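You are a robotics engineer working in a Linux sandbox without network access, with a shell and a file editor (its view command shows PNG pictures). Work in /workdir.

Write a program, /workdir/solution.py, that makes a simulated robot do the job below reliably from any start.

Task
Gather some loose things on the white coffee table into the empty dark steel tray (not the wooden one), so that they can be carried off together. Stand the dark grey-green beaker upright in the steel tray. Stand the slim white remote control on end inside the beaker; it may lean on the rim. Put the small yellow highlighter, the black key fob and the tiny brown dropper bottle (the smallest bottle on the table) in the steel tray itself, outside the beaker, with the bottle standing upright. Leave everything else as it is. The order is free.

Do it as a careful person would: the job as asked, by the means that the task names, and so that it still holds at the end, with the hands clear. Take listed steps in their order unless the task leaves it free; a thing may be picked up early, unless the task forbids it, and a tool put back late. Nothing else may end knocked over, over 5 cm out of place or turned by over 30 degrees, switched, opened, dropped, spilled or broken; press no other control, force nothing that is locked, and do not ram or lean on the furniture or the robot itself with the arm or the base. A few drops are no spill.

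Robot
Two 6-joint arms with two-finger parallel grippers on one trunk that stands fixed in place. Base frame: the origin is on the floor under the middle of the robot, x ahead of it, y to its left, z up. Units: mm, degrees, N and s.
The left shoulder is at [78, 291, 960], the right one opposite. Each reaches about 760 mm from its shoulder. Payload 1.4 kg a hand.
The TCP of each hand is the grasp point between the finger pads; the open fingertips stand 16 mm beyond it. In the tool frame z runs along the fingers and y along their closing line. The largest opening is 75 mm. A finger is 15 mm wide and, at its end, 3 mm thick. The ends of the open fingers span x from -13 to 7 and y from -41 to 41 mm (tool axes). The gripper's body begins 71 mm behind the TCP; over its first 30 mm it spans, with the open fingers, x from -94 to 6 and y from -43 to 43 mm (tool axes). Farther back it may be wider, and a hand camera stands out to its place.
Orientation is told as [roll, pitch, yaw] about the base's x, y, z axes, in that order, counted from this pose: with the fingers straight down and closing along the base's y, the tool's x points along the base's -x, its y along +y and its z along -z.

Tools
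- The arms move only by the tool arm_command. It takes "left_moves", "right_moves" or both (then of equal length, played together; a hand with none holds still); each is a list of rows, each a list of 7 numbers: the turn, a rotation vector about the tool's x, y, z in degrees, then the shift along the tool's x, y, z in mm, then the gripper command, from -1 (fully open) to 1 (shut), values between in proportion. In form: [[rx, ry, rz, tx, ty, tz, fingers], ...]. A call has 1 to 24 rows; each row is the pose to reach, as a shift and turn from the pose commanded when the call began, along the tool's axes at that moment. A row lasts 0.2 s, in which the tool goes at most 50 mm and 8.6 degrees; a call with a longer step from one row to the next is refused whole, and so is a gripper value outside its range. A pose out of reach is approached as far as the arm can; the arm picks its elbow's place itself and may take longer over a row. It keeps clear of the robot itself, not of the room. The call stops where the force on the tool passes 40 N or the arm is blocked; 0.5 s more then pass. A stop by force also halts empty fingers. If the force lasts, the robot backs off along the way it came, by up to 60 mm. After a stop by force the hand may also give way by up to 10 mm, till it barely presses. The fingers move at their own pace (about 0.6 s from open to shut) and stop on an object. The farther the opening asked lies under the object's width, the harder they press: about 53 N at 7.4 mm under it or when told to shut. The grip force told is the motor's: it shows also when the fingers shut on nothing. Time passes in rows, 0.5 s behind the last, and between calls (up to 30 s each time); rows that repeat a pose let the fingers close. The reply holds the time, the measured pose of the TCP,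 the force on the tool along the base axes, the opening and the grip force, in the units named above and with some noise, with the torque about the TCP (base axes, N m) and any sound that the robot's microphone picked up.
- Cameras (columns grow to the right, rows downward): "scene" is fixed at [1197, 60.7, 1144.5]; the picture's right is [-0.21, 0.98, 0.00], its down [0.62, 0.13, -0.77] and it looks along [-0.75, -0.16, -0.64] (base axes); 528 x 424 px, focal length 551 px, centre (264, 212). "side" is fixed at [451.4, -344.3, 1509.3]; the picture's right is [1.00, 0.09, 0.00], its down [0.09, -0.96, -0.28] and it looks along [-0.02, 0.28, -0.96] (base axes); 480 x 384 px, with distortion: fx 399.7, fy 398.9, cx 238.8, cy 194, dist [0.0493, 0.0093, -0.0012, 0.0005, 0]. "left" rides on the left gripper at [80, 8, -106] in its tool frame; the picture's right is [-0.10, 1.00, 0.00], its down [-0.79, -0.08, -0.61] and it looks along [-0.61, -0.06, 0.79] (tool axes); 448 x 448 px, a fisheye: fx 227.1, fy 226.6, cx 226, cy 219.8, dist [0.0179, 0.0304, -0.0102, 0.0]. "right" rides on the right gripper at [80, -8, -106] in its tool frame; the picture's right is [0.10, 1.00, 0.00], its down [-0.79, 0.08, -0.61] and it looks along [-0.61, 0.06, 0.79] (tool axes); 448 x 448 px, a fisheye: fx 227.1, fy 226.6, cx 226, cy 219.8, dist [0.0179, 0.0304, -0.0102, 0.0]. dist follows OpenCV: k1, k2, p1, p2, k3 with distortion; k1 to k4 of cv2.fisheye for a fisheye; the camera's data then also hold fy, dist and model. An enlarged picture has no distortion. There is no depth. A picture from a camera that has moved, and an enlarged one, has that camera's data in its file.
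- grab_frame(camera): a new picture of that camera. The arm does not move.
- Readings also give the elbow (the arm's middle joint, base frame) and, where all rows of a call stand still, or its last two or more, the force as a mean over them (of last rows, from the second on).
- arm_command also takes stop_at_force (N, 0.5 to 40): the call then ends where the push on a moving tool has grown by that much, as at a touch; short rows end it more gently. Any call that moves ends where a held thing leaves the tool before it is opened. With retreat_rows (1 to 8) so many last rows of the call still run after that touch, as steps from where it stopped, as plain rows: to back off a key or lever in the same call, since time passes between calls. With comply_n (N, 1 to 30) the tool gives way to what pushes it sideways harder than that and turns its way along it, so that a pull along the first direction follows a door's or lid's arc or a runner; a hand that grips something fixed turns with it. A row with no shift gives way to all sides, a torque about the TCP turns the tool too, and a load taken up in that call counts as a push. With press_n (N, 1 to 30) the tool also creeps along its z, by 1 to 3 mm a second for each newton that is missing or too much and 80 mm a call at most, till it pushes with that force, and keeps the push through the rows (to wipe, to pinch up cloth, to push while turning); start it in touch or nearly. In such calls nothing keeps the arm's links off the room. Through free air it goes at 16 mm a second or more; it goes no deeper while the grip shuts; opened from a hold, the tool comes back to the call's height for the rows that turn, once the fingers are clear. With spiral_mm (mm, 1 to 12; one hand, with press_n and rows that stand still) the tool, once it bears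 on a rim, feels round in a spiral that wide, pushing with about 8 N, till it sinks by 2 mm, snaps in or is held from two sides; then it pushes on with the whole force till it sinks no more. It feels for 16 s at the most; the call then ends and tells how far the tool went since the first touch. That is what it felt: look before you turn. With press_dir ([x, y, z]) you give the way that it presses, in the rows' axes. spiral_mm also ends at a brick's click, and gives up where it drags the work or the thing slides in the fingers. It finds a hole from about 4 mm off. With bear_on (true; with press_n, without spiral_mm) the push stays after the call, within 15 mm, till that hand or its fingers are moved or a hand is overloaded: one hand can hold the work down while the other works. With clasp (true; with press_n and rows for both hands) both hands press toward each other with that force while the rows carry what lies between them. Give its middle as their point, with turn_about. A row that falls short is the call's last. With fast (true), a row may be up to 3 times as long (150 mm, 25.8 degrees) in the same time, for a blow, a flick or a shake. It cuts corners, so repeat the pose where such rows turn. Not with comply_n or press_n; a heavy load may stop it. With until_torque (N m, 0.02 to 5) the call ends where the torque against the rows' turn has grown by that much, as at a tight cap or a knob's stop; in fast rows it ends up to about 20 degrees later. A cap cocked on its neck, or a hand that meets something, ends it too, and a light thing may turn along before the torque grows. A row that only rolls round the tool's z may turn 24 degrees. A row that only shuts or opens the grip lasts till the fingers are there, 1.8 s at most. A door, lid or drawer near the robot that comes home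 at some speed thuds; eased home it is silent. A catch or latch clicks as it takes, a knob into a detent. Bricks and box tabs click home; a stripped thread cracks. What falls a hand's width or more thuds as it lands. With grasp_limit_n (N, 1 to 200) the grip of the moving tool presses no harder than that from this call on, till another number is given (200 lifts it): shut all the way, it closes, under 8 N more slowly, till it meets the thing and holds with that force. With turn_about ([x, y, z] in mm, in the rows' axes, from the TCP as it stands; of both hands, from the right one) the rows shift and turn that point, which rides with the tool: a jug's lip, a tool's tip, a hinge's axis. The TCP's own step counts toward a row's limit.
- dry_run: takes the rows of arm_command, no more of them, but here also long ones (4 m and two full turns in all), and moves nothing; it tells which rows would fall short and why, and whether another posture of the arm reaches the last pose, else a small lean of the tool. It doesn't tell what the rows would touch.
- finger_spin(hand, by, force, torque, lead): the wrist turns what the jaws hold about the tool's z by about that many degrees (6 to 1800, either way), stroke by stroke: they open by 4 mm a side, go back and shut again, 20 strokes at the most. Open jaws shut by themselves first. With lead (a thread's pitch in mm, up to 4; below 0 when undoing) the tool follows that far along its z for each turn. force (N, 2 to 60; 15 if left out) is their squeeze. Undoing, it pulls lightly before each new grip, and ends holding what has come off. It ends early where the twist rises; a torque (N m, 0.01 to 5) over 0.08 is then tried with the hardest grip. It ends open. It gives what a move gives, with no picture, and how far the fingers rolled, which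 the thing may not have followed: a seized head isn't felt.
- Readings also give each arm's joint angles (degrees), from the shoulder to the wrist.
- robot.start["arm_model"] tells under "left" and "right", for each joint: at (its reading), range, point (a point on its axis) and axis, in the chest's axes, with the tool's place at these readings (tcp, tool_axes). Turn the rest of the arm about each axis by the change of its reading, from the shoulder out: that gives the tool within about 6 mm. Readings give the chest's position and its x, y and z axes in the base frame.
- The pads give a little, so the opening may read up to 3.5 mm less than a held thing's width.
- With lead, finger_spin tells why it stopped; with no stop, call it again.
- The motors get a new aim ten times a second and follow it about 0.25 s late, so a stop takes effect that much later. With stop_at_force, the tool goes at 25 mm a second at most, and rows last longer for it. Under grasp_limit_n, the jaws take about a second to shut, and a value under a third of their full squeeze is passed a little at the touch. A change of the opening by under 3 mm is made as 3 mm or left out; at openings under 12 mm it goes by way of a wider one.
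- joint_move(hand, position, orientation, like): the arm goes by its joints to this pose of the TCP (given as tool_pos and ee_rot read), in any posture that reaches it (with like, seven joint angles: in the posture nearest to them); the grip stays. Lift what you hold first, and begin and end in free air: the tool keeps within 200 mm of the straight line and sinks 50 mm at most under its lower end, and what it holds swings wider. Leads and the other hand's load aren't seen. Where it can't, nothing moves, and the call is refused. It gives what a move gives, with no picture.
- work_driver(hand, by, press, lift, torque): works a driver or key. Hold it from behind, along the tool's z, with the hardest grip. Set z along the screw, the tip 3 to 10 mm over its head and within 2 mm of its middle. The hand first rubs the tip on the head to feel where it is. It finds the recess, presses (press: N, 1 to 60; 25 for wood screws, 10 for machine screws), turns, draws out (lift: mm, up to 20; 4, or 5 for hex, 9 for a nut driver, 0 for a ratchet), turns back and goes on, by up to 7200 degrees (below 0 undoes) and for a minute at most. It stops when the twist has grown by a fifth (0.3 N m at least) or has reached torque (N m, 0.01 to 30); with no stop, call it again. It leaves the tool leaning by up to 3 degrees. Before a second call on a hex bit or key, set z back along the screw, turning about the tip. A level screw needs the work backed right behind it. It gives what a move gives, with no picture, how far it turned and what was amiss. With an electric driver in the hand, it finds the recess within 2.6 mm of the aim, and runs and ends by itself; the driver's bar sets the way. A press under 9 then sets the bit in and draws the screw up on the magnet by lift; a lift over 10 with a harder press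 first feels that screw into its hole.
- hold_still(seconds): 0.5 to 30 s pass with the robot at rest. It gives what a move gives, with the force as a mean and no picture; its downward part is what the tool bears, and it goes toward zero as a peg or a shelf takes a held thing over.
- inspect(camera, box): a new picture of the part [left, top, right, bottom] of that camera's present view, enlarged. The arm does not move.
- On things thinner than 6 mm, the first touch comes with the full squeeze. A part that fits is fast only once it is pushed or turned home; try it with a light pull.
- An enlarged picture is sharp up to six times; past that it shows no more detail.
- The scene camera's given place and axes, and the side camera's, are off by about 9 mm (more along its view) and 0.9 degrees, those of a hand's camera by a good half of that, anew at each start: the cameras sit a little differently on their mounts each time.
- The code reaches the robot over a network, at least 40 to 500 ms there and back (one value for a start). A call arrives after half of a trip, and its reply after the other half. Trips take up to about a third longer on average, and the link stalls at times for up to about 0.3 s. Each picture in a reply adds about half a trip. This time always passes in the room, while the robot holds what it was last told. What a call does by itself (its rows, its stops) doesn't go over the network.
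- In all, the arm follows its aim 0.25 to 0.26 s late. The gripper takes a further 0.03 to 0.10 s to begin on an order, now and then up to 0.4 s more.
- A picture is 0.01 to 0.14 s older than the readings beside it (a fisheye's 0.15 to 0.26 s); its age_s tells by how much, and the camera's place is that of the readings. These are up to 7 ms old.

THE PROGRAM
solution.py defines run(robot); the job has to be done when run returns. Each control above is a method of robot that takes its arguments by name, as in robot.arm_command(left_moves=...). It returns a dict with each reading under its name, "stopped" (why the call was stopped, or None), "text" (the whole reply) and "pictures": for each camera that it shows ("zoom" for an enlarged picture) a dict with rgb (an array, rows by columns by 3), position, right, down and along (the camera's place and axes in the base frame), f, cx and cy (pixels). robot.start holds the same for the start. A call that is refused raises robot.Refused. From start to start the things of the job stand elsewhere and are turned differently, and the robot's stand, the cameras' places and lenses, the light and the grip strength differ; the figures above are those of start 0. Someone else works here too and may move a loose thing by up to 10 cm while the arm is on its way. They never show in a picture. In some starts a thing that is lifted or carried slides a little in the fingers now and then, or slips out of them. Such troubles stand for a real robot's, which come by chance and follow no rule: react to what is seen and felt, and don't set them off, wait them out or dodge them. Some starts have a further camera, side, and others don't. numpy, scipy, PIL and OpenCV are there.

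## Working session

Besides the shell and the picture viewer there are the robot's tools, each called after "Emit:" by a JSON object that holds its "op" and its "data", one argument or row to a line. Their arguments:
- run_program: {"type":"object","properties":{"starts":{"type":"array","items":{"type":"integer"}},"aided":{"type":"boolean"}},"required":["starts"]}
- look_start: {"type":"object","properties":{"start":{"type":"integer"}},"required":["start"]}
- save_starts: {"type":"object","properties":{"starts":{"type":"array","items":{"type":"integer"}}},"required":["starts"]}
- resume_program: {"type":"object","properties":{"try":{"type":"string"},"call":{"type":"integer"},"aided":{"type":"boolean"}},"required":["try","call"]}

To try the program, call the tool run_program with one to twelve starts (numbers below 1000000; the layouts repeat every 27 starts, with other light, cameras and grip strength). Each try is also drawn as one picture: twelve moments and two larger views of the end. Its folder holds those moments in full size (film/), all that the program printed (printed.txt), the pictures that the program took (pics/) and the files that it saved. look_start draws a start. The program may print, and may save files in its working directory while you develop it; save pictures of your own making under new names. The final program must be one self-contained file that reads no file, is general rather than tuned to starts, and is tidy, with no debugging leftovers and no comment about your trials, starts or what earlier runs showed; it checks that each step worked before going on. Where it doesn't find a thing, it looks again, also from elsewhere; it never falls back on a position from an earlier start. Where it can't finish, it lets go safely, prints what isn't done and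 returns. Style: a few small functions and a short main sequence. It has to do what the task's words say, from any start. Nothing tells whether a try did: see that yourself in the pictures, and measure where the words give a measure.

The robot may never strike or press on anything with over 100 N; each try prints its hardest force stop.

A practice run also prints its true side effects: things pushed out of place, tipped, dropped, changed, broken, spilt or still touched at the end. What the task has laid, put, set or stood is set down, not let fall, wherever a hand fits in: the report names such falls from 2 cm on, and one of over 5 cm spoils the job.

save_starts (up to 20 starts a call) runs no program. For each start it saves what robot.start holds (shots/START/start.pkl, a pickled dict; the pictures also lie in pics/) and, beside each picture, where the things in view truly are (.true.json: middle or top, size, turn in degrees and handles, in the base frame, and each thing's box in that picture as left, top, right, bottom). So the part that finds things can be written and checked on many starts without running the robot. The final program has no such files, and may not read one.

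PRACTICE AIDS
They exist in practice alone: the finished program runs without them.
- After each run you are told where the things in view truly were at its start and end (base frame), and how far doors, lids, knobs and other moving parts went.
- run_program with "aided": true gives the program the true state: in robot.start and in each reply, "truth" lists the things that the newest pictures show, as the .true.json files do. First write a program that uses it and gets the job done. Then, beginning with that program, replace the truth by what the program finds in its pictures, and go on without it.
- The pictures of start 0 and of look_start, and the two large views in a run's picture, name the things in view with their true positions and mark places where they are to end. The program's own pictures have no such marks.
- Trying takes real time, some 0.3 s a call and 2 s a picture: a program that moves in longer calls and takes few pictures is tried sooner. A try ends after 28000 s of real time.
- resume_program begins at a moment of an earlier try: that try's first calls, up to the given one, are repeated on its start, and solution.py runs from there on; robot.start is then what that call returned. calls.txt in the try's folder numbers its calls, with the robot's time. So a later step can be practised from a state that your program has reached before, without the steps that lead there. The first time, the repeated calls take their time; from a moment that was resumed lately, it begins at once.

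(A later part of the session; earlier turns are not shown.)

Emit:
{"op": "run_program", "data": {
  "starts": [400,401,402,403,404,405,406,407,408,409,410,411],
  "aided": false
}}

```text
start 400: the program ran to its end; ended at 852 s after 636 calls; force stops 0; side effects: none; picture: runs/042_start400/film.png
truly, at the start (base frame, mm): dark green beaker middle [615.0, -319.0, 479.0], turned 22.0 degrees; steel tray top [495.0, 18.0, 427.0], turned 90.0 degrees; remote control middle [378.0, -308.0, 433.0], turned -101.0 degrees; tea cup top [615.0, -319.0, 430.0], turned 22.0 degrees; small highlighter middle [410.0, 234.0, 431.0], turned -44.0 degrees; key fob middle [641.0, 231.0, 432.0], turned 14.0 degrees; dropper bottle middle [330.0, 190.0, 459.0], turned -90.0 degrees; lid middle [330.0, 190.0, 488.0], turned -90.0 degrees; tall red tea tin lid middle [417.0, 385.0, 667.0], turned -92.0 degrees; tall red tea tin middle [417.0, 385.0, 569.0], turned -92.0 degrees; round red tea caddy lid middle [586.0, 374.0, 634.0], turned -90.0 degrees; steel tray middle [495.0, 18.0, 449.0], turned 90.0 degrees; orange tea tin lid middle [414.0, 479.0, 630.0], turned -92.0 degrees; round red tea caddy middle [586.0, 374.0, 548.0], turned -90.0 degrees; slim red tea caddy lid middle [539.0, 462.0, 614.0], turned -90.0 degrees; orange tea tin middle [414.0, 479.0, 548.0], turned -92.0 degrees
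truly, at the end (base frame, mm): dark green beaker middle [578.0, -20.0, 483.0], turned 19.0 degrees; steel tray top [504.0, 14.0, 427.0], turned 88.0 degrees; remote control middle [582.0, -20.0, 501.0], turned 168.0 degrees; tea cup top [578.0, -20.0, 434.0], turned 19.0 degrees; small highlighter middle [367.0, 0.0, 435.0], turned 59.0 degrees; key fob middle [402.0, 84.0, 436.0], turned 18.0 degrees; dropper bottle middle [479.0, 61.0, 463.0], turned -54.0 degrees; tall red tea tin lid middle [417.0, 385.0, 667.0], turned -92.0 degrees; orange tea tin lid middle [414.0, 479.0, 630.0], turned -92.0 degrees; tall red tea tin middle [417.0, 385.0, 569.0], turned -92.0 degrees; round red tea caddy lid middle [586.0, 374.0, 634.0], turned -90.0 degrees; slim red tea caddy lid middle [539.0, 462.0, 614.0], turned -90.0 degrees; orange tea tin middle [414.0, 479.0, 548.0], turned -92.0 degrees; slim red tea caddy middle [539.0, 462.0, 537.0], turned -90.0 degrees; lid middle [479.0, 61.0, 492.0], turned -54.0 degrees; round red tea caddy middle [586.0, 374.0, 548.0], turned -90.0 degrees
truly, parts that move: coffee table drawer slides from 0 (shut) to 320 (open) mm: 0 at the start, 0 to 0 on the way, 0 at the end
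the fob did not come to rest as it should
the fob did not come to rest as it should
the fob did not come to rest as it should
the fob did not come to rest as it should
the fob did not come to rest as it should
Everything is in the tray.

start 401: the program ran to its end; ended at 770 s after 468 calls; force stops 0; side effects: none; picture: runs/042_start401/film.png
truly, at the start (base frame, mm): dark green beaker middle [621.0, -264.0, 479.0], turned 116.0 degrees; steel tray top [540.0, -40.0, 427.0], turned -90.0 degrees; remote control middle [456.0, -370.0, 433.0], turned -179.0 degrees; tea cup top [621.0, -264.0, 430.0], turned 116.0 degrees; small highlighter middle [519.0, 154.0, 431.0], turned 72.0 degrees; key fob middle [612.0, 222.0, 432.0], turned 128.0 degrees; dropper bottle middle [380.0, 190.0, 459.0], turned -90.0 degrees; lid middle [380.0, 190.0, 488.0], turned -90.0 degrees; tall red tea tin lid middle [467.0, 385.0, 667.0], turned -92.0 degrees; steel tray middle [540.0, -40.0, 449.0], turned -90.0 degrees; tall red tea tin middle [467.0, 385.0, 569.0], turned -92.0 degrees; round red tea caddy lid middle [636.0, 374.0, 634.0], turned -90.0 degrees; orange tea tin lid middle [464.0, 479.0, 630.0], turned -92.0 degrees; round red tea caddy middle [636.0, 374.0, 548.0], turned -90.0 degrees; orange tea tin middle [464.0, 479.0, 548.0], turned -92.0 degrees; slim red tea caddy lid middle [589.0, 461.0, 614.0], turned -90.0 degrees
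truly, at the end (base frame, mm): dark green beaker middle [593.0, -64.0, 483.0], turned 161.0 degrees; steel tray top [540.0, -40.0, 427.0], turned -90.0 degrees; remote control middle [589.0, -62.0, 501.0], turned -31.0 degrees; tea cup top [593.0, -64.0, 434.0], turned 161.0 degrees; small highlighter middle [425.0, -44.0, 435.0], turned 98.0 degrees; key fob middle [484.0, -64.0, 436.0], turned 98.0 degrees; dropper bottle middle [503.0, 27.0, 463.0], turned -89.0 degrees; tall red tea tin lid middle [467.0, 385.0, 667.0], turned -92.0 degrees; orange tea tin lid middle [464.0, 479.0, 630.0], turned -92.0 degrees; tall red tea tin middle [467.0, 385.0, 569.0], turned -92.0 degrees; round red tea caddy lid middle [636.0, 374.0, 634.0], turned -90.0 degrees; slim red tea caddy lid middle [589.0, 461.0, 614.0], turned -90.0 degrees; lid middle [503.0, 27.0, 492.0], turned -89.0 degrees; orange tea tin middle [464.0, 479.0, 548.0], turned -92.0 degrees; steel tray middle [540.0, -40.0, 449.0], turned -90.0 degrees; round red tea caddy middle [636.0, 374.0, 548.0], turned -90.0 degrees
the remote is not where it was
Everything is in the tray.

start 402: the program ran to its end; ended at 517 s after 449 calls; force stops 0; side effects: none; picture: runs/042_start402/film.png
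truly, at the start (base frame, mm): dark green beaker middle [585.0, -223.0, 479.0], turned 78.0 degrees; steel tray top [572.0, 2.0, 427.0], turned 91.0 degrees; remote control middle [444.0, -289.0, 433.0], turned -132.0 degrees; tea cup top [585.0, -223.0, 430.0], turned 78.0 degrees; small highlighter middle [563.0, 201.0, 431.0], turned 74.0 degrees; key fob middle [618.0, 221.0, 432.0], turned 82.0 degrees; dropper bottle middle [380.0, 240.0, 459.0], turned -90.0 degrees; lid middle [380.0, 240.0, 488.0], turned -90.0 degrees; tall red tea tin lid middle [467.0, 435.0, 667.0], turned -92.0 degrees; tall red tea tin middle [467.0, 435.0, 569.0], turned -92.0 degrees; steel tray middle [572.0, 2.0, 449.0], turned 91.0 degrees; round red tea caddy lid middle [636.0, 424.0, 634.0], turned -90.0 degrees; orange tea tin lid middle [464.0, 529.0, 630.0], turned -92.0 degrees; round red tea caddy middle [636.0, 424.0, 548.0], turned -90.0 degrees
truly, at the end (base frame, mm): dark green beaker middle [597.0, -27.0, 483.0], turned 136.0 degrees; steel tray top [572.0, 2.0, 427.0], turned 91.0 degrees; remote control middle [602.0, -22.0, 501.0], turned 48.0 degrees; tea cup top [597.0, -27.0, 434.0], turned 136.0 degrees; small highlighter middle [463.0, -13.0, 435.0], turned -60.0 degrees; key fob middle [464.0, 55.0, 436.0], turned -40.0 degrees; dropper bottle middle [524.0, 65.0, 463.0], turned -107.0 degrees; tall red tea tin lid middle [467.0, 435.0, 667.0], turned -92.0 degrees; orange tea tin lid middle [464.0, 529.0, 630.0], turned -92.0 degrees; tall red tea tin middle [467.0, 435.0, 569.0], turned -92.0 degrees; round red tea caddy lid middle [636.0, 424.0, 634.0], turned -90.0 degrees; slim red tea caddy lid middle [589.0, 512.0, 614.0], turned -90.0 degrees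; lid middle [524.0, 65.0, 492.0], turned -107.0 degrees; orange tea tin middle [464.0, 529.0, 548.0], turned -92.0 degrees; round red tea caddy middle [636.0, 424.0, 548.0], turned -90.0 degrees; steel tray middle [572.0, 2.0, 449.0], turned 91.0 degrees
the highlighter did not come to rest as it should
Everything is in the tray.

start 403: the program ran to its end; ended at 590 s after 397 calls; force stops 0; side effects: none; picture: runs/042_start403/film.png
truly, at the start (base frame, mm): dark green beaker middle [607.0, -324.0, 479.0], turned -139.0 degrees; steel tray top [540.0, -40.0, 427.0], turned -90.0 degrees; remote control middle [443.0, -283.0, 433.0], turned 90.0 degrees; tea cup top [607.0, -324.0, 430.0], turned -139.0 degrees; small highlighter middle [443.0, 180.0, 431.0], turned 7.0 degrees; key fob middle [633.0, 176.0, 432.0], turned 18.0 degrees; dropper bottle middle [380.0, 190.0, 459.0], turned -90.0 degrees; lid middle [380.0, 190.0, 488.0], turned -90.0 degrees; tall red tea tin lid middle [467.0, 385.0, 667.0], turned -92.0 degrees; tall red tea tin middle [467.0, 385.0, 569.0], turned -92.0 degrees; steel tray middle [540.0, -40.0, 449.0], turned -90.0 degrees; round red tea caddy lid middle [636.0, 374.0, 634.0], turned -90.0 degrees; orange tea tin lid middle [464.0, 479.0, 630.0], turned -92.0 degrees; round red tea caddy middle [636.0, 374.0, 548.0], turned -90.0 degrees; orange tea tin middle [464.0, 479.0, 548.0], turned -92.0 degrees; slim red tea caddy lid middle [589.0, 461.0, 614.0], turned -90.0 degrees
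truly, at the end (base frame, mm): dark green beaker middle [600.0, -72.0, 483.0], turned -163.0 degrees; steel tray top [540.0, -40.0, 427.0], turned -90.0 degrees; remote control middle [607.0, -72.0, 501.0], turned -179.0 degrees; tea cup top [600.0, -72.0, 434.0], turned -163.0 degrees; small highlighter middle [418.0, -46.0, 435.0], turned -60.0 degrees; key fob middle [428.0, 15.0, 436.0], turned -40.0 degrees; dropper bottle middle [488.0, 26.0, 463.0], turned -110.0 degrees; tall red tea tin lid middle [467.0, 385.0, 667.0], turned -92.0 degrees; orange tea tin lid middle [464.0, 479.0, 630.0], turned -92.0 degrees; tall red tea tin middle [467.0, 385.0, 569.0], turned -92.0 degrees; round red tea caddy lid middle [636.0, 374.0, 634.0], turned -90.0 degrees; slim red tea caddy lid middle [589.0, 461.0, 614.0], turned -90.0 degrees; orange tea tin middle [464.0, 479.0, 548.0], turned -92.0 degrees; lid middle [488.0, 26.0, 492.0], turned -110.0 degrees; round red tea caddy middle [636.0, 374.0, 548.0], turned -90.0 degrees; slim red tea caddy middle [589.0, 461.0, 537.0], turned -90.0 degrees
Everything is in the tray.

start 404: the program ran to its end; ended at 571 s after 449 calls; force stops 0; side effects: none; picture: runs/042_start404/film.png
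truly, at the start (base frame, mm): dark green beaker middle [629.0, -247.0, 479.0], turned 43.0 degrees; steel tray top [490.0, -40.0, 427.0], turned -90.0 degrees; remote control middle [424.0, -347.0, 433.0], turned 79.0 degrees; tea cup top [629.0, -247.0, 430.0], turned 43.0 degrees; small highlighter middle [540.0, 218.0, 431.0], turned 52.0 degrees; key fob middle [444.0, 140.0, 432.0], turned -177.0 degrees; dropper bottle middle [330.0, 190.0, 459.0], turned -90.0 degrees; tall red tea tin lid middle [417.0, 385.0, 667.0], turned -92.0 degrees; lid middle [330.0, 190.0, 488.0], turned -90.0 degrees; tall red tea tin middle [417.0, 385.0, 569.0], turned -92.0 degrees; round red tea caddy lid middle [586.0, 374.0, 634.0], turned -90.0 degrees; orange tea tin lid middle [414.0, 479.0, 630.0], turned -92.0 degrees; round red tea caddy middle [586.0, 374.0, 548.0], turned -90.0 degrees; slim red tea caddy lid middle [539.0, 462.0, 614.0], turned -90.0 degrees; steel tray middle [490.0, -40.0, 449.0], turned -90.0 degrees; orange tea tin middle [414.0, 479.0, 548.0], turned -92.0 degrees
truly, at the end (base frame, mm): dark green beaker middle [560.0, -62.0, 483.0], turned 68.0 degrees; steel tray top [490.0, -41.0, 427.0], turned -90.0 degrees; remote control middle [567.0, -62.0, 501.0], turned 177.0 degrees; tea cup top [560.0, -62.0, 434.0], turned 68.0 degrees; small highlighter middle [400.0, -71.0, 435.0], turned -24.0 degrees; key fob middle [393.0, 2.0, 436.0], turned 160.0 degrees; dropper bottle middle [485.0, 26.0, 463.0], turned -108.0 degrees; lid middle [485.0, 26.0, 492.0], turned -108.0 degrees; tall red tea tin lid middle [417.0, 385.0, 667.0], turned -92.0 degrees; tall red tea tin middle [417.0, 385.0, 569.0], turned -92.0 degrees; round red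 tea caddy lid middle [586.0, 374.0, 634.0], turned -90.0 degrees; steel tray middle [490.0, -41.0, 449.0], turned -90.0 degrees; orange tea tin lid middle [414.0, 479.0, 630.0], turned -92.0 degrees; round red tea caddy middle [586.0, 374.0, 548.0], turned -90.0 degrees; slim red tea caddy lid middle [539.0, 462.0, 614.0], turned -90.0 degrees
the tray is not where it was
Everything is in the tray.

start 405: the program ran to its end; ended at 551 s after 484 calls; force stops 0; side effects: none; picture: runs/042_start405/film.png
truly, at the start (base frame, mm): dark green beaker middle [598.0, -347.0, 479.0], turned -148.0 degrees; steel tray top [590.0, -90.0, 427.0], turned -90.0 degrees; remote control middle [457.0, -352.0, 433.0], turned -118.0 degrees; tea cup top [598.0, -347.0, 430.0], turned -148.0 degrees; small highlighter middle [440.0, 208.0, 431.0], turned -33.0 degrees; key fob middle [632.0, 144.0, 432.0], turned 42.0 degrees; dropper bottle middle [430.0, 140.0, 459.0], turned -90.0 degrees; lid middle [430.0, 140.0, 488.0], turned -90.0 degrees; tall red tea tin lid middle [517.0, 335.0, 667.0], turned -92.0 degrees; tall red tea tin middle [517.0, 335.0, 569.0], turned -92.0 degrees; orange tea tin lid middle [514.0, 429.0, 630.0], turned -92.0 degrees; orange tea tin middle [514.0, 429.0, 548.0], turned -92.0 degrees; round red tea caddy lid middle [686.0, 324.0, 634.0], turned -90.0 degrees; steel tray middle [590.0, -90.0, 449.0], turned -90.0 degrees; round red tea caddy middle [686.0, 324.0, 548.0], turned -90.0 degrees; slim red tea caddy lid middle [639.0, 411.0, 614.0], turned -90.0 degrees
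truly, at the end (base frame, mm): dark green beaker middle [623.0, -113.0, 483.0], turned -166.0 degrees; steel tray top [590.0, -90.0, 427.0], turned -90.0 degrees; remote control middle [629.0, -112.0, 501.0], turned 6.0 degrees; tea cup top [623.0, -113.0, 434.0], turned -166.0 degrees; small highlighter middle [473.0, -29.0, 435.0], turned -60.0 degrees; key fob middle [538.0, -49.0, 436.0], turned -60.0 degrees; dropper bottle middle [485.0, -147.0, 463.0], turned -168.0 degrees; tall red tea tin lid middle [517.0, 335.0, 667.0], turned -92.0 degrees; orange tea tin lid middle [514.0, 429.0, 630.0], turned -92.0 degrees; lid middle [485.0, -147.0, 492.0], turned -168.0 degrees; tall red tea tin middle [517.0, 335.0, 569.0], turned -92.0 degrees; orange tea tin middle [514.0, 429.0, 548.0], turned -92.0 degrees; round red tea caddy lid middle [686.0, 324.0, 634.0], turned -90.0 degrees; slim red tea caddy lid middle [639.0, 411.0, 614.0], turned -90.0 degrees; steel tray middle [590.0, -90.0, 449.0], turned -90.0 degrees; round red tea caddy middle [686.0, 324.0, 548.0], turned -90.0 degrees
truly, parts that move: coffee table drawer slides from 0 (shut) to 320 (open) mm: 0 at the start, 0 to 0 on the way, 0 at the end
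Everything is in the tray.

start 406: the program ran to its end; ended at 444 s after 366 calls; force stops 0; side effects: none; picture: runs/042_start406/film.png
truly, at the start (base frame, mm): dark green beaker middle [557.0, -343.0, 479.0], turned 148.0 degrees; steel tray top [537.0, -86.0, 427.0], turned 93.0 degrees; remote control middle [365.0, -309.0, 433.0], turned 140.0 degrees; tea cup top [557.0, -343.0, 430.0], turned 148.0 degrees; small highlighter middle [566.0, 173.0, 431.0], turned -50.0 degrees; key fob middle [579.0, 258.0, 432.0], turned 11.0 degrees; dropper bottle middle [330.0, 190.0, 459.0], turned -90.0 degrees; lid middle [330.0, 190.0, 488.0], turned -90.0 degrees; tall red tea tin lid middle [417.0, 385.0, 667.0], turned -92.0 degrees; tall red tea tin middle [417.0, 385.0, 569.0], turned -92.0 degrees; round red tea caddy lid middle [586.0, 374.0, 634.0], turned -90.0 degrees; orange tea tin lid middle [414.0, 479.0, 630.0], turned -92.0 degrees; round red tea caddy middle [586.0, 374.0, 548.0], turned -90.0 degrees; steel tray middle [537.0, -86.0, 449.0], turned 93.0 degrees; slim red tea caddy lid middle [539.0, 462.0, 614.0], turned -90.0 degrees; orange tea tin middle [414.0, 479.0, 548.0], turned -92.0 degrees
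truly, at the end (base frame, mm): dark green beaker middle [585.0, -100.0, 483.0], turned 134.0 degrees; steel tray top [537.0, -86.0, 427.0], turned 93.0 degrees; remote control middle [583.0, -96.0, 501.0], turned -60.0 degrees; tea cup top [585.0, -100.0, 434.0], turned 134.0 degrees; small highlighter middle [426.0, -16.0, 435.0], turned -17.0 degrees; key fob middle [457.0, -83.0, 436.0], turned -38.0 degrees; dropper bottle middle [492.0, -17.0, 463.0], turned -104.0 degrees; lid middle [492.0, -17.0, 492.0], turned -104.0 degrees; tall red tea tin lid middle [417.0, 385.0, 667.0], turned -92.0 degrees; round red tea caddy lid middle [586.0, 374.0, 634.0], turned -90.0 degrees; steel tray middle [537.0, -86.0, 449.0], turned 93.0 degrees; tall red tea tin middle [417.0, 385.0, 569.0], turned -92.0 degrees; round red tea caddy middle [586.0, 374.0, 548.0], turned -90.0 degrees
Everything is in the tray.

start 407: the program ran to its end; ended at 551 s after 450 calls; force stops 0; side effects: none; picture: runs/042_start407/film.png
truly, at the start (base frame, mm): dark green beaker middle [533.0, -295.0, 479.0], turned -57.0 degrees; steel tray top [540.0, 10.0, 427.0], turned -90.0 degrees; remote control middle [382.0, -277.0, 433.0], turned -121.0 degrees; tea cup top [533.0, -295.0, 430.0], turned -57.0 degrees; small highlighter middle [470.0, 229.0, 431.0], turned 76.0 degrees; key fob middle [648.0, 282.0, 432.0], turned 61.0 degrees; dropper bottle middle [380.0, 240.0, 459.0], turned -90.0 degrees; lid middle [380.0, 240.0, 488.0], turned -90.0 degrees; steel tray middle [540.0, 10.0, 449.0], turned -90.0 degrees; tall red tea tin lid middle [467.0, 435.0, 667.0], turned -92.0 degrees; tall red tea tin middle [467.0, 435.0, 569.0], turned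 -92.0 degrees; round red tea caddy lid middle [636.0, 424.0, 634.0], turned -90.0 degrees; round red tea caddy middle [636.0, 424.0, 548.0], turned -90.0 degrees; orange tea tin lid middle [464.0, 529.0, 630.0], turned -92.0 degrees; orange tea tin middle [464.0, 529.0, 548.0], turned -92.0 degrees; slim red tea caddy lid middle [589.0, 512.0, 614.0], turned -90.0 degrees
truly, at the end (base frame, mm): dark green beaker middle [614.0, -41.0, 483.0], turned -1.0 degrees; steel tray top [540.0, 10.0, 427.0], turned -90.0 degrees; remote control middle [615.0, -38.0, 501.0], turned 32.0 degrees; tea cup top [614.0, -41.0, 434.0], turned -1.0 degrees; small highlighter middle [416.0, 0.0, 435.0], turned -78.0 degrees; key fob middle [510.0, 3.0, 436.0], turned -2.0 degrees; dropper bottle middle [523.0, 78.0, 463.0], turned -110.0 degrees; tall red tea tin lid middle [467.0, 435.0, 667.0], turned -92.0 degrees; orange tea tin lid middle [464.0, 529.0, 630.0], turned -92.0 degrees; tall red tea tin middle [467.0, 435.0, 569.0], turned -92.0 degrees; round red tea caddy lid middle [636.0, 424.0, 634.0], turned -90.0 degrees; slim red tea caddy lid middle [589.0, 512.0, 614.0], turned -90.0 degrees; orange tea tin middle [464.0, 529.0, 548.0], turned -92.0 degrees; lid middle [523.0, 78.0, 492.0], turned -110.0 degrees; round red tea caddy middle [636.0, 424.0, 548.0], turned -90.0 degrees; steel tray middle [540.0, 10.0, 449.0], turned -90.0 degrees
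the highlighter is not where it was
Everything is in the tray.

start 408: the program ran to its end; ended at 546 s after 388 calls; force stops 0; side effects: none; picture: runs/042_start408/film.png
truly, at the start (base frame, mm): dark green beaker middle [548.0, -248.0, 479.0], turned 153.0 degrees; steel tray top [490.0, 10.0, 427.0], turned -90.0 degrees; remote control middle [327.0, -274.0, 433.0], turned 75.0 degrees; tea cup top [548.0, -248.0, 430.0], turned 153.0 degrees; small highlighter middle [473.0, 293.0, 431.0], turned 143.0 degrees; key fob middle [640.0, 251.0, 432.0], turned 40.0 degrees; dropper bottle middle [330.0, 240.0, 459.0], turned -90.0 degrees; tall red tea tin lid middle [417.0, 435.0, 667.0], turned -92.0 degrees; lid middle [330.0, 240.0, 488.0], turned -90.0 degrees; tall red tea tin middle [417.0, 435.0, 569.0], turned -92.0 degrees; round red tea caddy lid middle [586.0, 424.0, 634.0], turned -90.0 degrees; orange tea tin lid middle [414.0, 529.0, 630.0], turned -92.0 degrees; round red tea caddy middle [586.0, 424.0, 548.0], turned -90.0 degrees; slim red tea caddy lid middle [539.0, 512.0, 614.0], turned -90.0 degrees; steel tray middle [490.0, 10.0, 449.0], turned -90.0 degrees; orange tea tin middle [414.0, 529.0, 548.0], turned -92.0 degrees
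truly, at the end (base frame, mm): dark green beaker middle [555.0, -29.0, 483.0], turned 135.0 degrees; steel tray top [492.0, 10.0, 427.0], turned -90.0 degrees; remote control middle [564.0, -28.0, 501.0], turned 178.0 degrees; tea cup top [555.0, -29.0, 434.0], turned 135.0 degrees; small highlighter middle [358.0, -7.0, 435.0], turned 85.0 degrees; key fob middle [444.0, -32.0, 436.0], turned -40.0 degrees; dropper bottle middle [469.0, 69.0, 463.0], turned -113.0 degrees; tall red tea tin lid middle [417.0, 435.0, 667.0], turned -92.0 degrees; orange tea tin lid middle [414.0, 529.0, 630.0], turned -92.0 degrees; round red tea caddy lid middle [586.0, 424.0, 634.0], turned -90.0 degrees; tall red tea tin middle [417.0, 435.0, 569.0], turned -92.0 degrees; slim red tea caddy lid middle [539.0, 512.0, 614.0], turned -90.0 degrees; orange tea tin middle [414.0, 529.0, 548.0], turned -92.0 degrees; round red tea caddy middle [586.0, 424.0, 548.0], turned -90.0 degrees; slim red tea caddy middle [539.0, 512.0, 537.0], turned -90.0 degrees; lid middle [469.0, 69.0, 492.0], turned -113.0 degrees
the highlighter is not where it was
Everything is in the tray.

start 409: the program ran to its end; ended at 606 s after 446 calls; force stops 0; side effects: none; picture: runs/042_start409/film.png
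truly, at the start (base frame, mm): dark green beaker middle [527.0, -297.0, 479.0], turned 24.0 degrees; steel tray top [492.0, 35.0, 427.0], turned -82.0 degrees; remote control middle [368.0, -192.0, 433.0], turned 175.0 degrees; tea cup top [527.0, -297.0, 430.0], turned 24.0 degrees; small highlighter middle [474.0, 290.0, 431.0], turned -127.0 degrees; key fob middle [605.0, 269.0, 432.0], turned 176.0 degrees; dropper bottle middle [330.0, 240.0, 459.0], turned -90.0 degrees; tall red tea tin lid middle [417.0, 435.0, 667.0], turned -92.0 degrees; lid middle [330.0, 240.0, 488.0], turned -90.0 degrees; tall red tea tin middle [417.0, 435.0, 569.0], turned -92.0 degrees; round red tea caddy lid middle [586.0, 424.0, 634.0], turned -90.0 degrees; round red tea caddy middle [586.0, 424.0, 548.0], turned -90.0 degrees; orange tea tin lid middle [414.0, 529.0, 630.0], turned -92.0 degrees; slim red tea caddy lid middle [539.0, 511.0, 614.0], turned -90.0 degrees; orange tea tin middle [414.0, 529.0, 548.0], turned -92.0 degrees; slim red tea caddy middle [539.0, 511.0, 537.0], turned -90.0 degrees
truly, at the end (base frame, mm): dark green beaker middle [521.0, -6.0, 483.0], turned 20.0 degrees; steel tray top [492.0, 35.0, 427.0], turned -82.0 degrees; remote control middle [524.0, -2.0, 501.0], turned -135.0 degrees; tea cup top [521.0, -6.0, 434.0], turned 20.0 degrees; small highlighter middle [373.0, -3.0, 435.0], turned 92.0 degrees; key fob middle [436.0, -1.0, 436.0], turned 92.0 degrees; dropper bottle middle [475.0, 95.0, 463.0], turned -96.0 degrees; tall red tea tin lid middle [417.0, 435.0, 667.0], turned -92.0 degrees; orange tea tin lid middle [414.0, 529.0, 630.0], turned -92.0 degrees; tall red tea tin middle [417.0, 435.0, 569.0], turned -92.0 degrees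; round red tea caddy lid middle [586.0, 424.0, 634.0], turned -90.0 degrees; slim red tea caddy lid middle [539.0, 511.0, 614.0], turned -90.0 degrees; orange tea tin middle [414.0, 529.0, 548.0], turned -92.0 degrees; round red tea caddy middle [586.0, 424.0, 548.0], turned -90.0 degrees; slim red tea caddy middle [539.0, 511.0, 537.0], turned -90.0 degrees; lid middle [475.0, 95.0, 492.0], turned -96.0 degrees
Everything is in the tray.

start 410: the program ran to its end; ended at 465 s after 360 calls; force stops 0; side effects: none; picture: runs/042_start410/film.png
truly, at the start (base frame, mm): dark green beaker middle [582.0, -278.0, 479.0], turned 111.0 degrees; steel tray top [490.0, 10.0, 427.0], turned -90.0 degrees; remote control middle [331.0, -319.0, 433.0], turned 57.0 degrees; tea cup top [582.0, -278.0, 430.0], turned 111.0 degrees; small highlighter middle [536.0, 188.0, 431.0], turned 140.0 degrees; key fob middle [582.0, 291.0, 432.0], turned -136.0 degrees; dropper bottle middle [330.0, 240.0, 459.0], turned -90.0 degrees; lid middle [330.0, 240.0, 488.0], turned -90.0 degrees; tall red tea tin lid middle [417.0, 435.0, 667.0], turned -92.0 degrees; round red tea caddy lid middle [586.0, 424.0, 634.0], turned -90.0 degrees; tall red tea tin middle [417.0, 435.0, 569.0], turned -92.0 degrees; steel tray middle [490.0, 10.0, 449.0], turned -90.0 degrees; round red tea caddy middle [586.0, 424.0, 548.0], turned -90.0 degrees; orange tea tin lid middle [414.0, 529.0, 630.0], turned -92.0 degrees; slim red tea caddy lid middle [539.0, 511.0, 614.0], turned -90.0 degrees; orange tea tin middle [414.0, 529.0, 548.0], turned -92.0 degrees
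truly, at the end (base frame, mm): dark green beaker middle [536.0, -24.0, 483.0], turned 93.0 degrees; steel tray top [490.0, 10.0, 427.0], turned -90.0 degrees; remote control middle [539.0, -22.0, 501.0], turned 23.0 degrees; tea cup top [536.0, -24.0, 434.0], turned 93.0 degrees; small highlighter middle [362.0, -5.0, 435.0], turned 85.0 degrees; key fob middle [421.0, 46.0, 436.0], turned 141.0 degrees; dropper bottle middle [495.0, 70.0, 463.0], turned -110.0 degrees; tall red tea tin lid middle [417.0, 435.0, 667.0], turned -92.0 degrees; orange tea tin lid middle [414.0, 529.0, 630.0], turned -92.0 degrees; round red tea caddy lid middle [586.0, 424.0, 634.0], turned -90.0 degrees; tall red tea tin middle [417.0, 435.0, 569.0], turned -92.0 degrees; slim red tea caddy lid middle [539.0, 511.0, 614.0], turned -90.0 degrees; orange tea tin middle [414.0, 529.0, 548.0], turned -92.0 degrees; round red tea caddy middle [586.0, 424.0, 548.0], turned -90.0 degrees; slim red tea caddy middle [539.0, 511.0, 537.0], turned -90.0 degrees; lid middle [495.0, 70.0, 492.0], turned -110.0 degrees
Everything is in the tray.

start 411: the program ran to its end; ended at 659 s after 443 calls; force stops 0; side effects: none; picture: runs/042_start411/film.png
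truly, at the start (base frame, mm): dark green beaker middle [616.0, -190.0, 479.0], turned 162.0 degrees; steel tray top [471.0, 73.0, 427.0], turned 94.0 degrees; remote control middle [340.0, -255.0, 433.0], turned -64.0 degrees; tea cup top [616.0, -190.0, 430.0], turned 162.0 degrees; small highlighter middle [492.0, 282.0, 431.0], turned -13.0 degrees; key fob middle [642.0, 325.0, 432.0], turned -2.0 degrees; dropper bottle middle [330.0, 340.0, 459.0], turned -90.0 degrees; tall red tea tin lid middle [417.0, 535.0, 667.0], turned -92.0 degrees; lid middle [330.0, 340.0, 488.0], turned -90.0 degrees; round red tea caddy lid middle [586.0, 524.0, 634.0], turned -90.0 degrees; tall red tea tin middle [417.0, 535.0, 569.0], turned -92.0 degrees; round red tea caddy middle [586.0, 524.0, 548.0], turned -90.0 degrees; steel tray middle [471.0, 73.0, 449.0], turned 94.0 degrees; slim red tea caddy lid middle [539.0, 611.0, 614.0], turned -90.0 degrees; orange tea tin lid middle [414.0, 629.0, 630.0], turned -92.0 degrees; slim red tea caddy middle [539.0, 611.0, 537.0], turned -90.0 degrees
truly, at the end (base frame, mm): dark green beaker middle [530.0, 54.0, 483.0], turned 170.0 degrees; steel tray top [471.0, 73.0, 427.0], turned 94.0 degrees; remote control middle [534.0, 54.0, 501.0], turned 2.0 degrees; tea cup top [530.0, 54.0, 434.0], turned 170.0 degrees; small highlighter middle [334.0, 60.0, 435.0], turned -91.0 degrees; key fob middle [414.0, 50.0, 436.0], turned -76.0 degrees; dropper bottle middle [471.0, 134.0, 463.0], turned -102.0 degrees; lid middle [471.0, 134.0, 492.0], turned -102.0 degrees; tall red tea tin lid middle [417.0, 535.0, 667.0], turned -92.0 degrees; steel tray middle [471.0, 73.0, 449.0], turned 94.0 degrees; tall red tea tin middle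 [417.0, 535.0, 569.0], turned -92.0 degrees; round red tea caddy lid middle [586.0, 524.0, 634.0], turned -90.0 degrees
Everything is in the tray.
```

View /workdir/runs/042_start400/film.png

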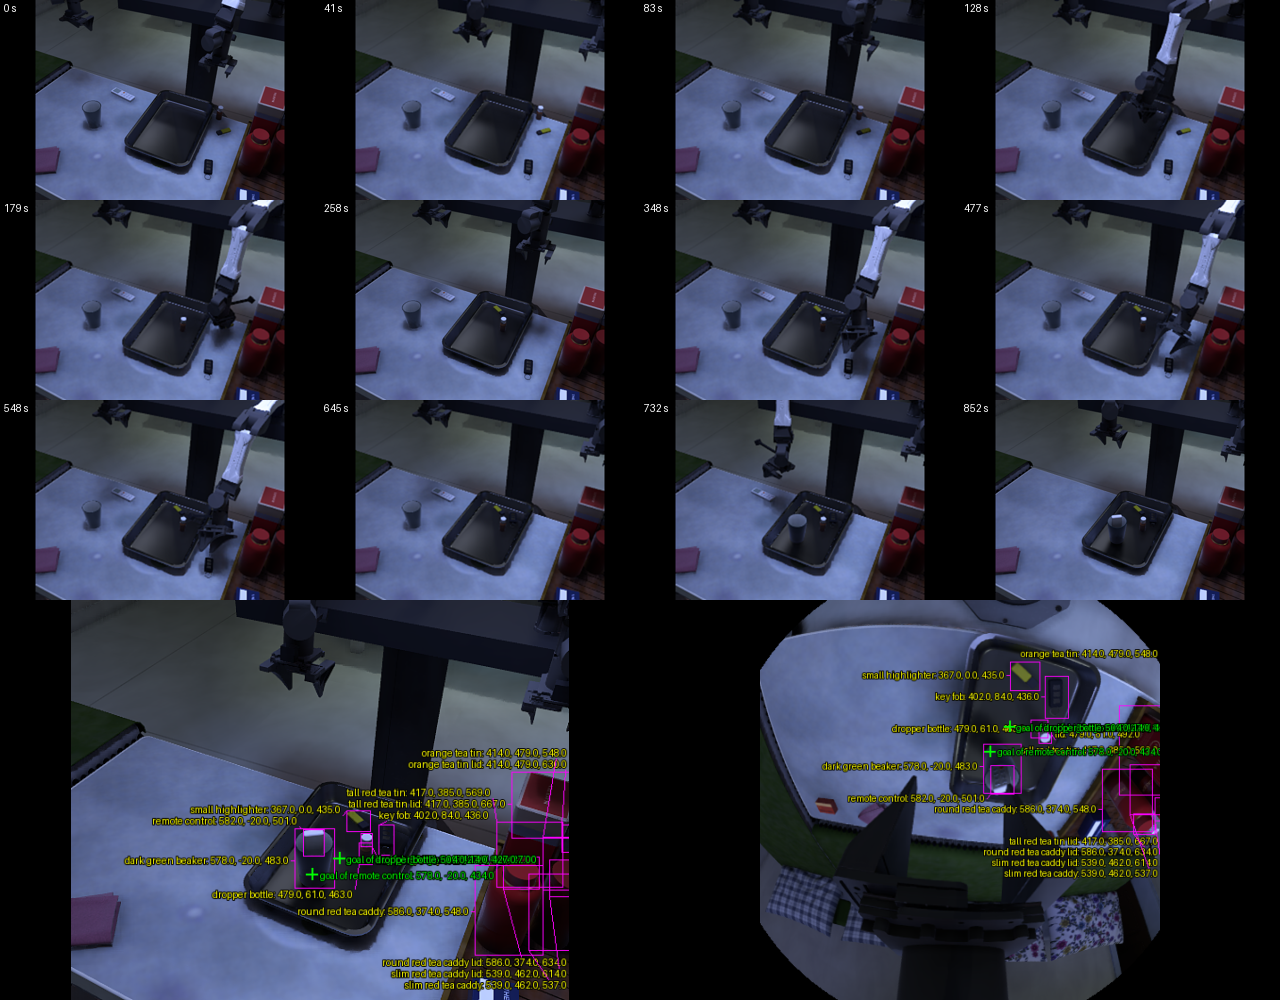

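```bash
cd /workdir && cp solution.py v/solution_042.py && ls runs/042_start400 runs/042_start400/film && ls runs/042_start400/pics | wc -l && cat rp.py && grep -n "inspect\|grab_frame" runs/042_start400/calls.txt | cut -c1-140 | head -80
```

```text
runs/042_start400:
calls.txt
film
film.png
pics
printed.txt
solution.py

runs/042_start400/film:
00_0s.png
01_41s.png
02_83s.png
03_128s.png
04_179s.png
05_258s.png
06_348s.png
07_477s.png
08_548s.png
09_645s.png
10_732s.png
11_852s.png
188
# raw pictures of a run
from dv import *
import json
from PIL import Image
def raw(path):
    j=json.load(open(path.replace('.png','.json'))); j['rgb']=np.array(Image.open(path).convert('RGB')); return j
if __name__=='__main__':
    run=sys.argv[1]; ims=[]
    for a in sys.argv[2:]:
        for f in sorted(glob.glob(f'runs/{run}*/pics/{a}_*.png')):
            im=bright(np.array(Image.open(f).convert('RGB')))
            if 'scene' not in f: im=im[::-1,::-1]
            im=cv2.resize(im,(448,448)); cv2.putText(im,os.path.basename(f),(2,16),0,.6,(255,255,0),1); ims.append(im)
    mont(ims,min(3,len(ims)),'v/a.jpg')
1:1 0.1 s grab_frame
3:3 3.0 s inspect
5:5 6.5 s inspect
17:17 23.9 s grab_frame
18:18 28.7 s grab_frame
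20:20 34.1 s inspect
22:22 40.9 s inspect
24:24 46.9 s inspect
26:26 49.6 s inspect
28:28 55.1 s inspect
30:30 57.1 s inspect
40:40 72.9 s grab_frame
41:41 76.0 s grab_frame
43:43 80.4 s inspect
45:45 83.6 s inspect
47:47 86.2 s inspect
55:55 96.8 s inspect
72:72 114.9 s inspect
77:77 121.8 s grab_frame
79:79 124.1 s inspect
103:103 149.6 s inspect
110:110 158.6 s inspect
131:131 180.7 s inspect
138:138 192.0 s grab_frame
140:140 195.1 s inspect
159:159 214.7 s inspect
166:166 227.3 s inspect
182:182 244.1 s inspect
189:189 253.9 s grab_frame
190:190 258.5 s grab_frame
192:192 263.5 s inspect
194:194 265.4 s inspect
196:196 267.5 s inspect
206:206 283.7 s inspect
233:233 314.7 s inspect
240:240 325.3 s grab_frame
241:241 330.4 s grab_frame
243:243 334.5 s inspect
245:245 336.7 s inspect
247:247 338.7 s inspect
253:253 350.6 s inspect
259:259 357.5 s inspect
279:279 377.9 s inspect
287:287 388.5 s grab_frame
288:288 393.1 s grab_frame
290:290 398.2 s inspect
292:292 400.6 s inspect
294:294 402.6 s inspect
301:301 415.0 s inspect
323:323 436.9 s inspect
330:330 445.6 s grab_frame
331:331 450.3 s grab_frame
333:333 454.9 s inspect
335:335 457.4 s inspect
337:337 459.3 s inspect
343:343 471.8 s inspect
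349:349 480.3 s inspect
371:371 505.9 s inspect
378:378 514.5 s grab_frame
379:379 518.5 s grab_frame
381:381 522.4 s inspect
383:383 524.7 s inspect
385:385 526.6 s inspect
392:392 539.0 s inspect
397:397 545.7 s inspect
420:420 571.5 s inspect
427:427 582.0 s inspect
447:447 603.8 s inspect
453:453 612.2 s grab_frame
455:455 615.1 s inspect
477:477 637.6 s inspect
488:488 653.4 s inspect
494:494 663.7 s inspect
510:510 682.8 s inspect
515:515 692.6 s grab_frame
517:517 695.5 s inspect
541:541 723.3 s inspect
548:548 736.3 s inspect
566:566 755.6 s inspect
571:571 765.6 s inspect
```

```bash
cd /workdir && sed -n 160,183p runs/042_start400/calls.txt | cut -c1-260; ls runs/042_start400/pics | grep png | tr '\n' ' '
```

```text
160 220.1 s arm_command
161 221.0 s arm_command
162 223.9 s arm_command
163 224.9 s arm_command
164 226.0 s arm_command
165 227.2 s hold_still
166 227.3 s inspect
167 229.7 s arm_command
168 230.5 s arm_command
169 231.7 s arm_command
170 232.7 s arm_command
171 233.8 s arm_command
172 234.7 s arm_command
173 235.6 s arm_command
174 236.5 s arm_command
175 237.4 s arm_command
176 238.3 s arm_command
177 239.2 s arm_command
178 240.1 s arm_command
179 241.6 s arm_command
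180 242.7 s arm_command
181 243.9 s hold_still
182 244.1 s inspect
183 247.1 s arm_command
000_left.png 000_right.png 000_scene.png 000_side.png 001_scene.png 003_zoom.png 006_zoom.png 021_right.png 022_scene.png 025_zoom.png 028_zoom.png 031_zoom.png 033_zoom.png 036_zoom.png 038_zoom.png 050_left.png 051_scene.png 053_zoom.png 056_zoom.png 058_zoom.png 068_zoom.png 088_zoom.png 094_scene.png 096_zoom.png 123_zoom.png 131_zoom.png 155_zoom.png 163_scene.png 165_zoom.png 186_zoom.png 194_zoom.png 211_zoom.png 219_left.png 220_scene.png 222_zoom.png 224_zoom.png 226_zoom.png 237_zoom.png 266_zoom.png 274_left.png 275_scene.png 277_zoom.png 279_zoom.png 281_zoom.png 288_zoom.png 294_zoom.png 315_zoom.png 324_left.png 325_scene.png 327_zoom.png 329_zoom.png 331_zoom.png 339_zoom.png 362_zoom.png 369_left.png 370_scene.png 372_zoom.png 374_zoom.png 376_zoom.png 382_zoom.png 389_zoom.png 412_zoom.png 419_left.png 420_scene.png 422_zoom.png 424_zoom.png 426_zoom.png 433_zoom.png 438_zoom.png 462_zoom.png 470_zoom.png 490_zoom.png 497_scene.png 499_zoom.png 521_zoom.png 533_zoom.png 539_zoom.png 556_zoom.png 561_scene.png 563_zoom.png 587_zoom.png 595_zoom.png 613_zoom.png 618_zoom.png 620_zoom.png 627_zoom.png 629_zoom.png 674_right.png 675_scene.png 677_zoom.png 679_zoom.png 681_zoom.png 683_zoom.png 685_zoom.png # notes (dev)
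```

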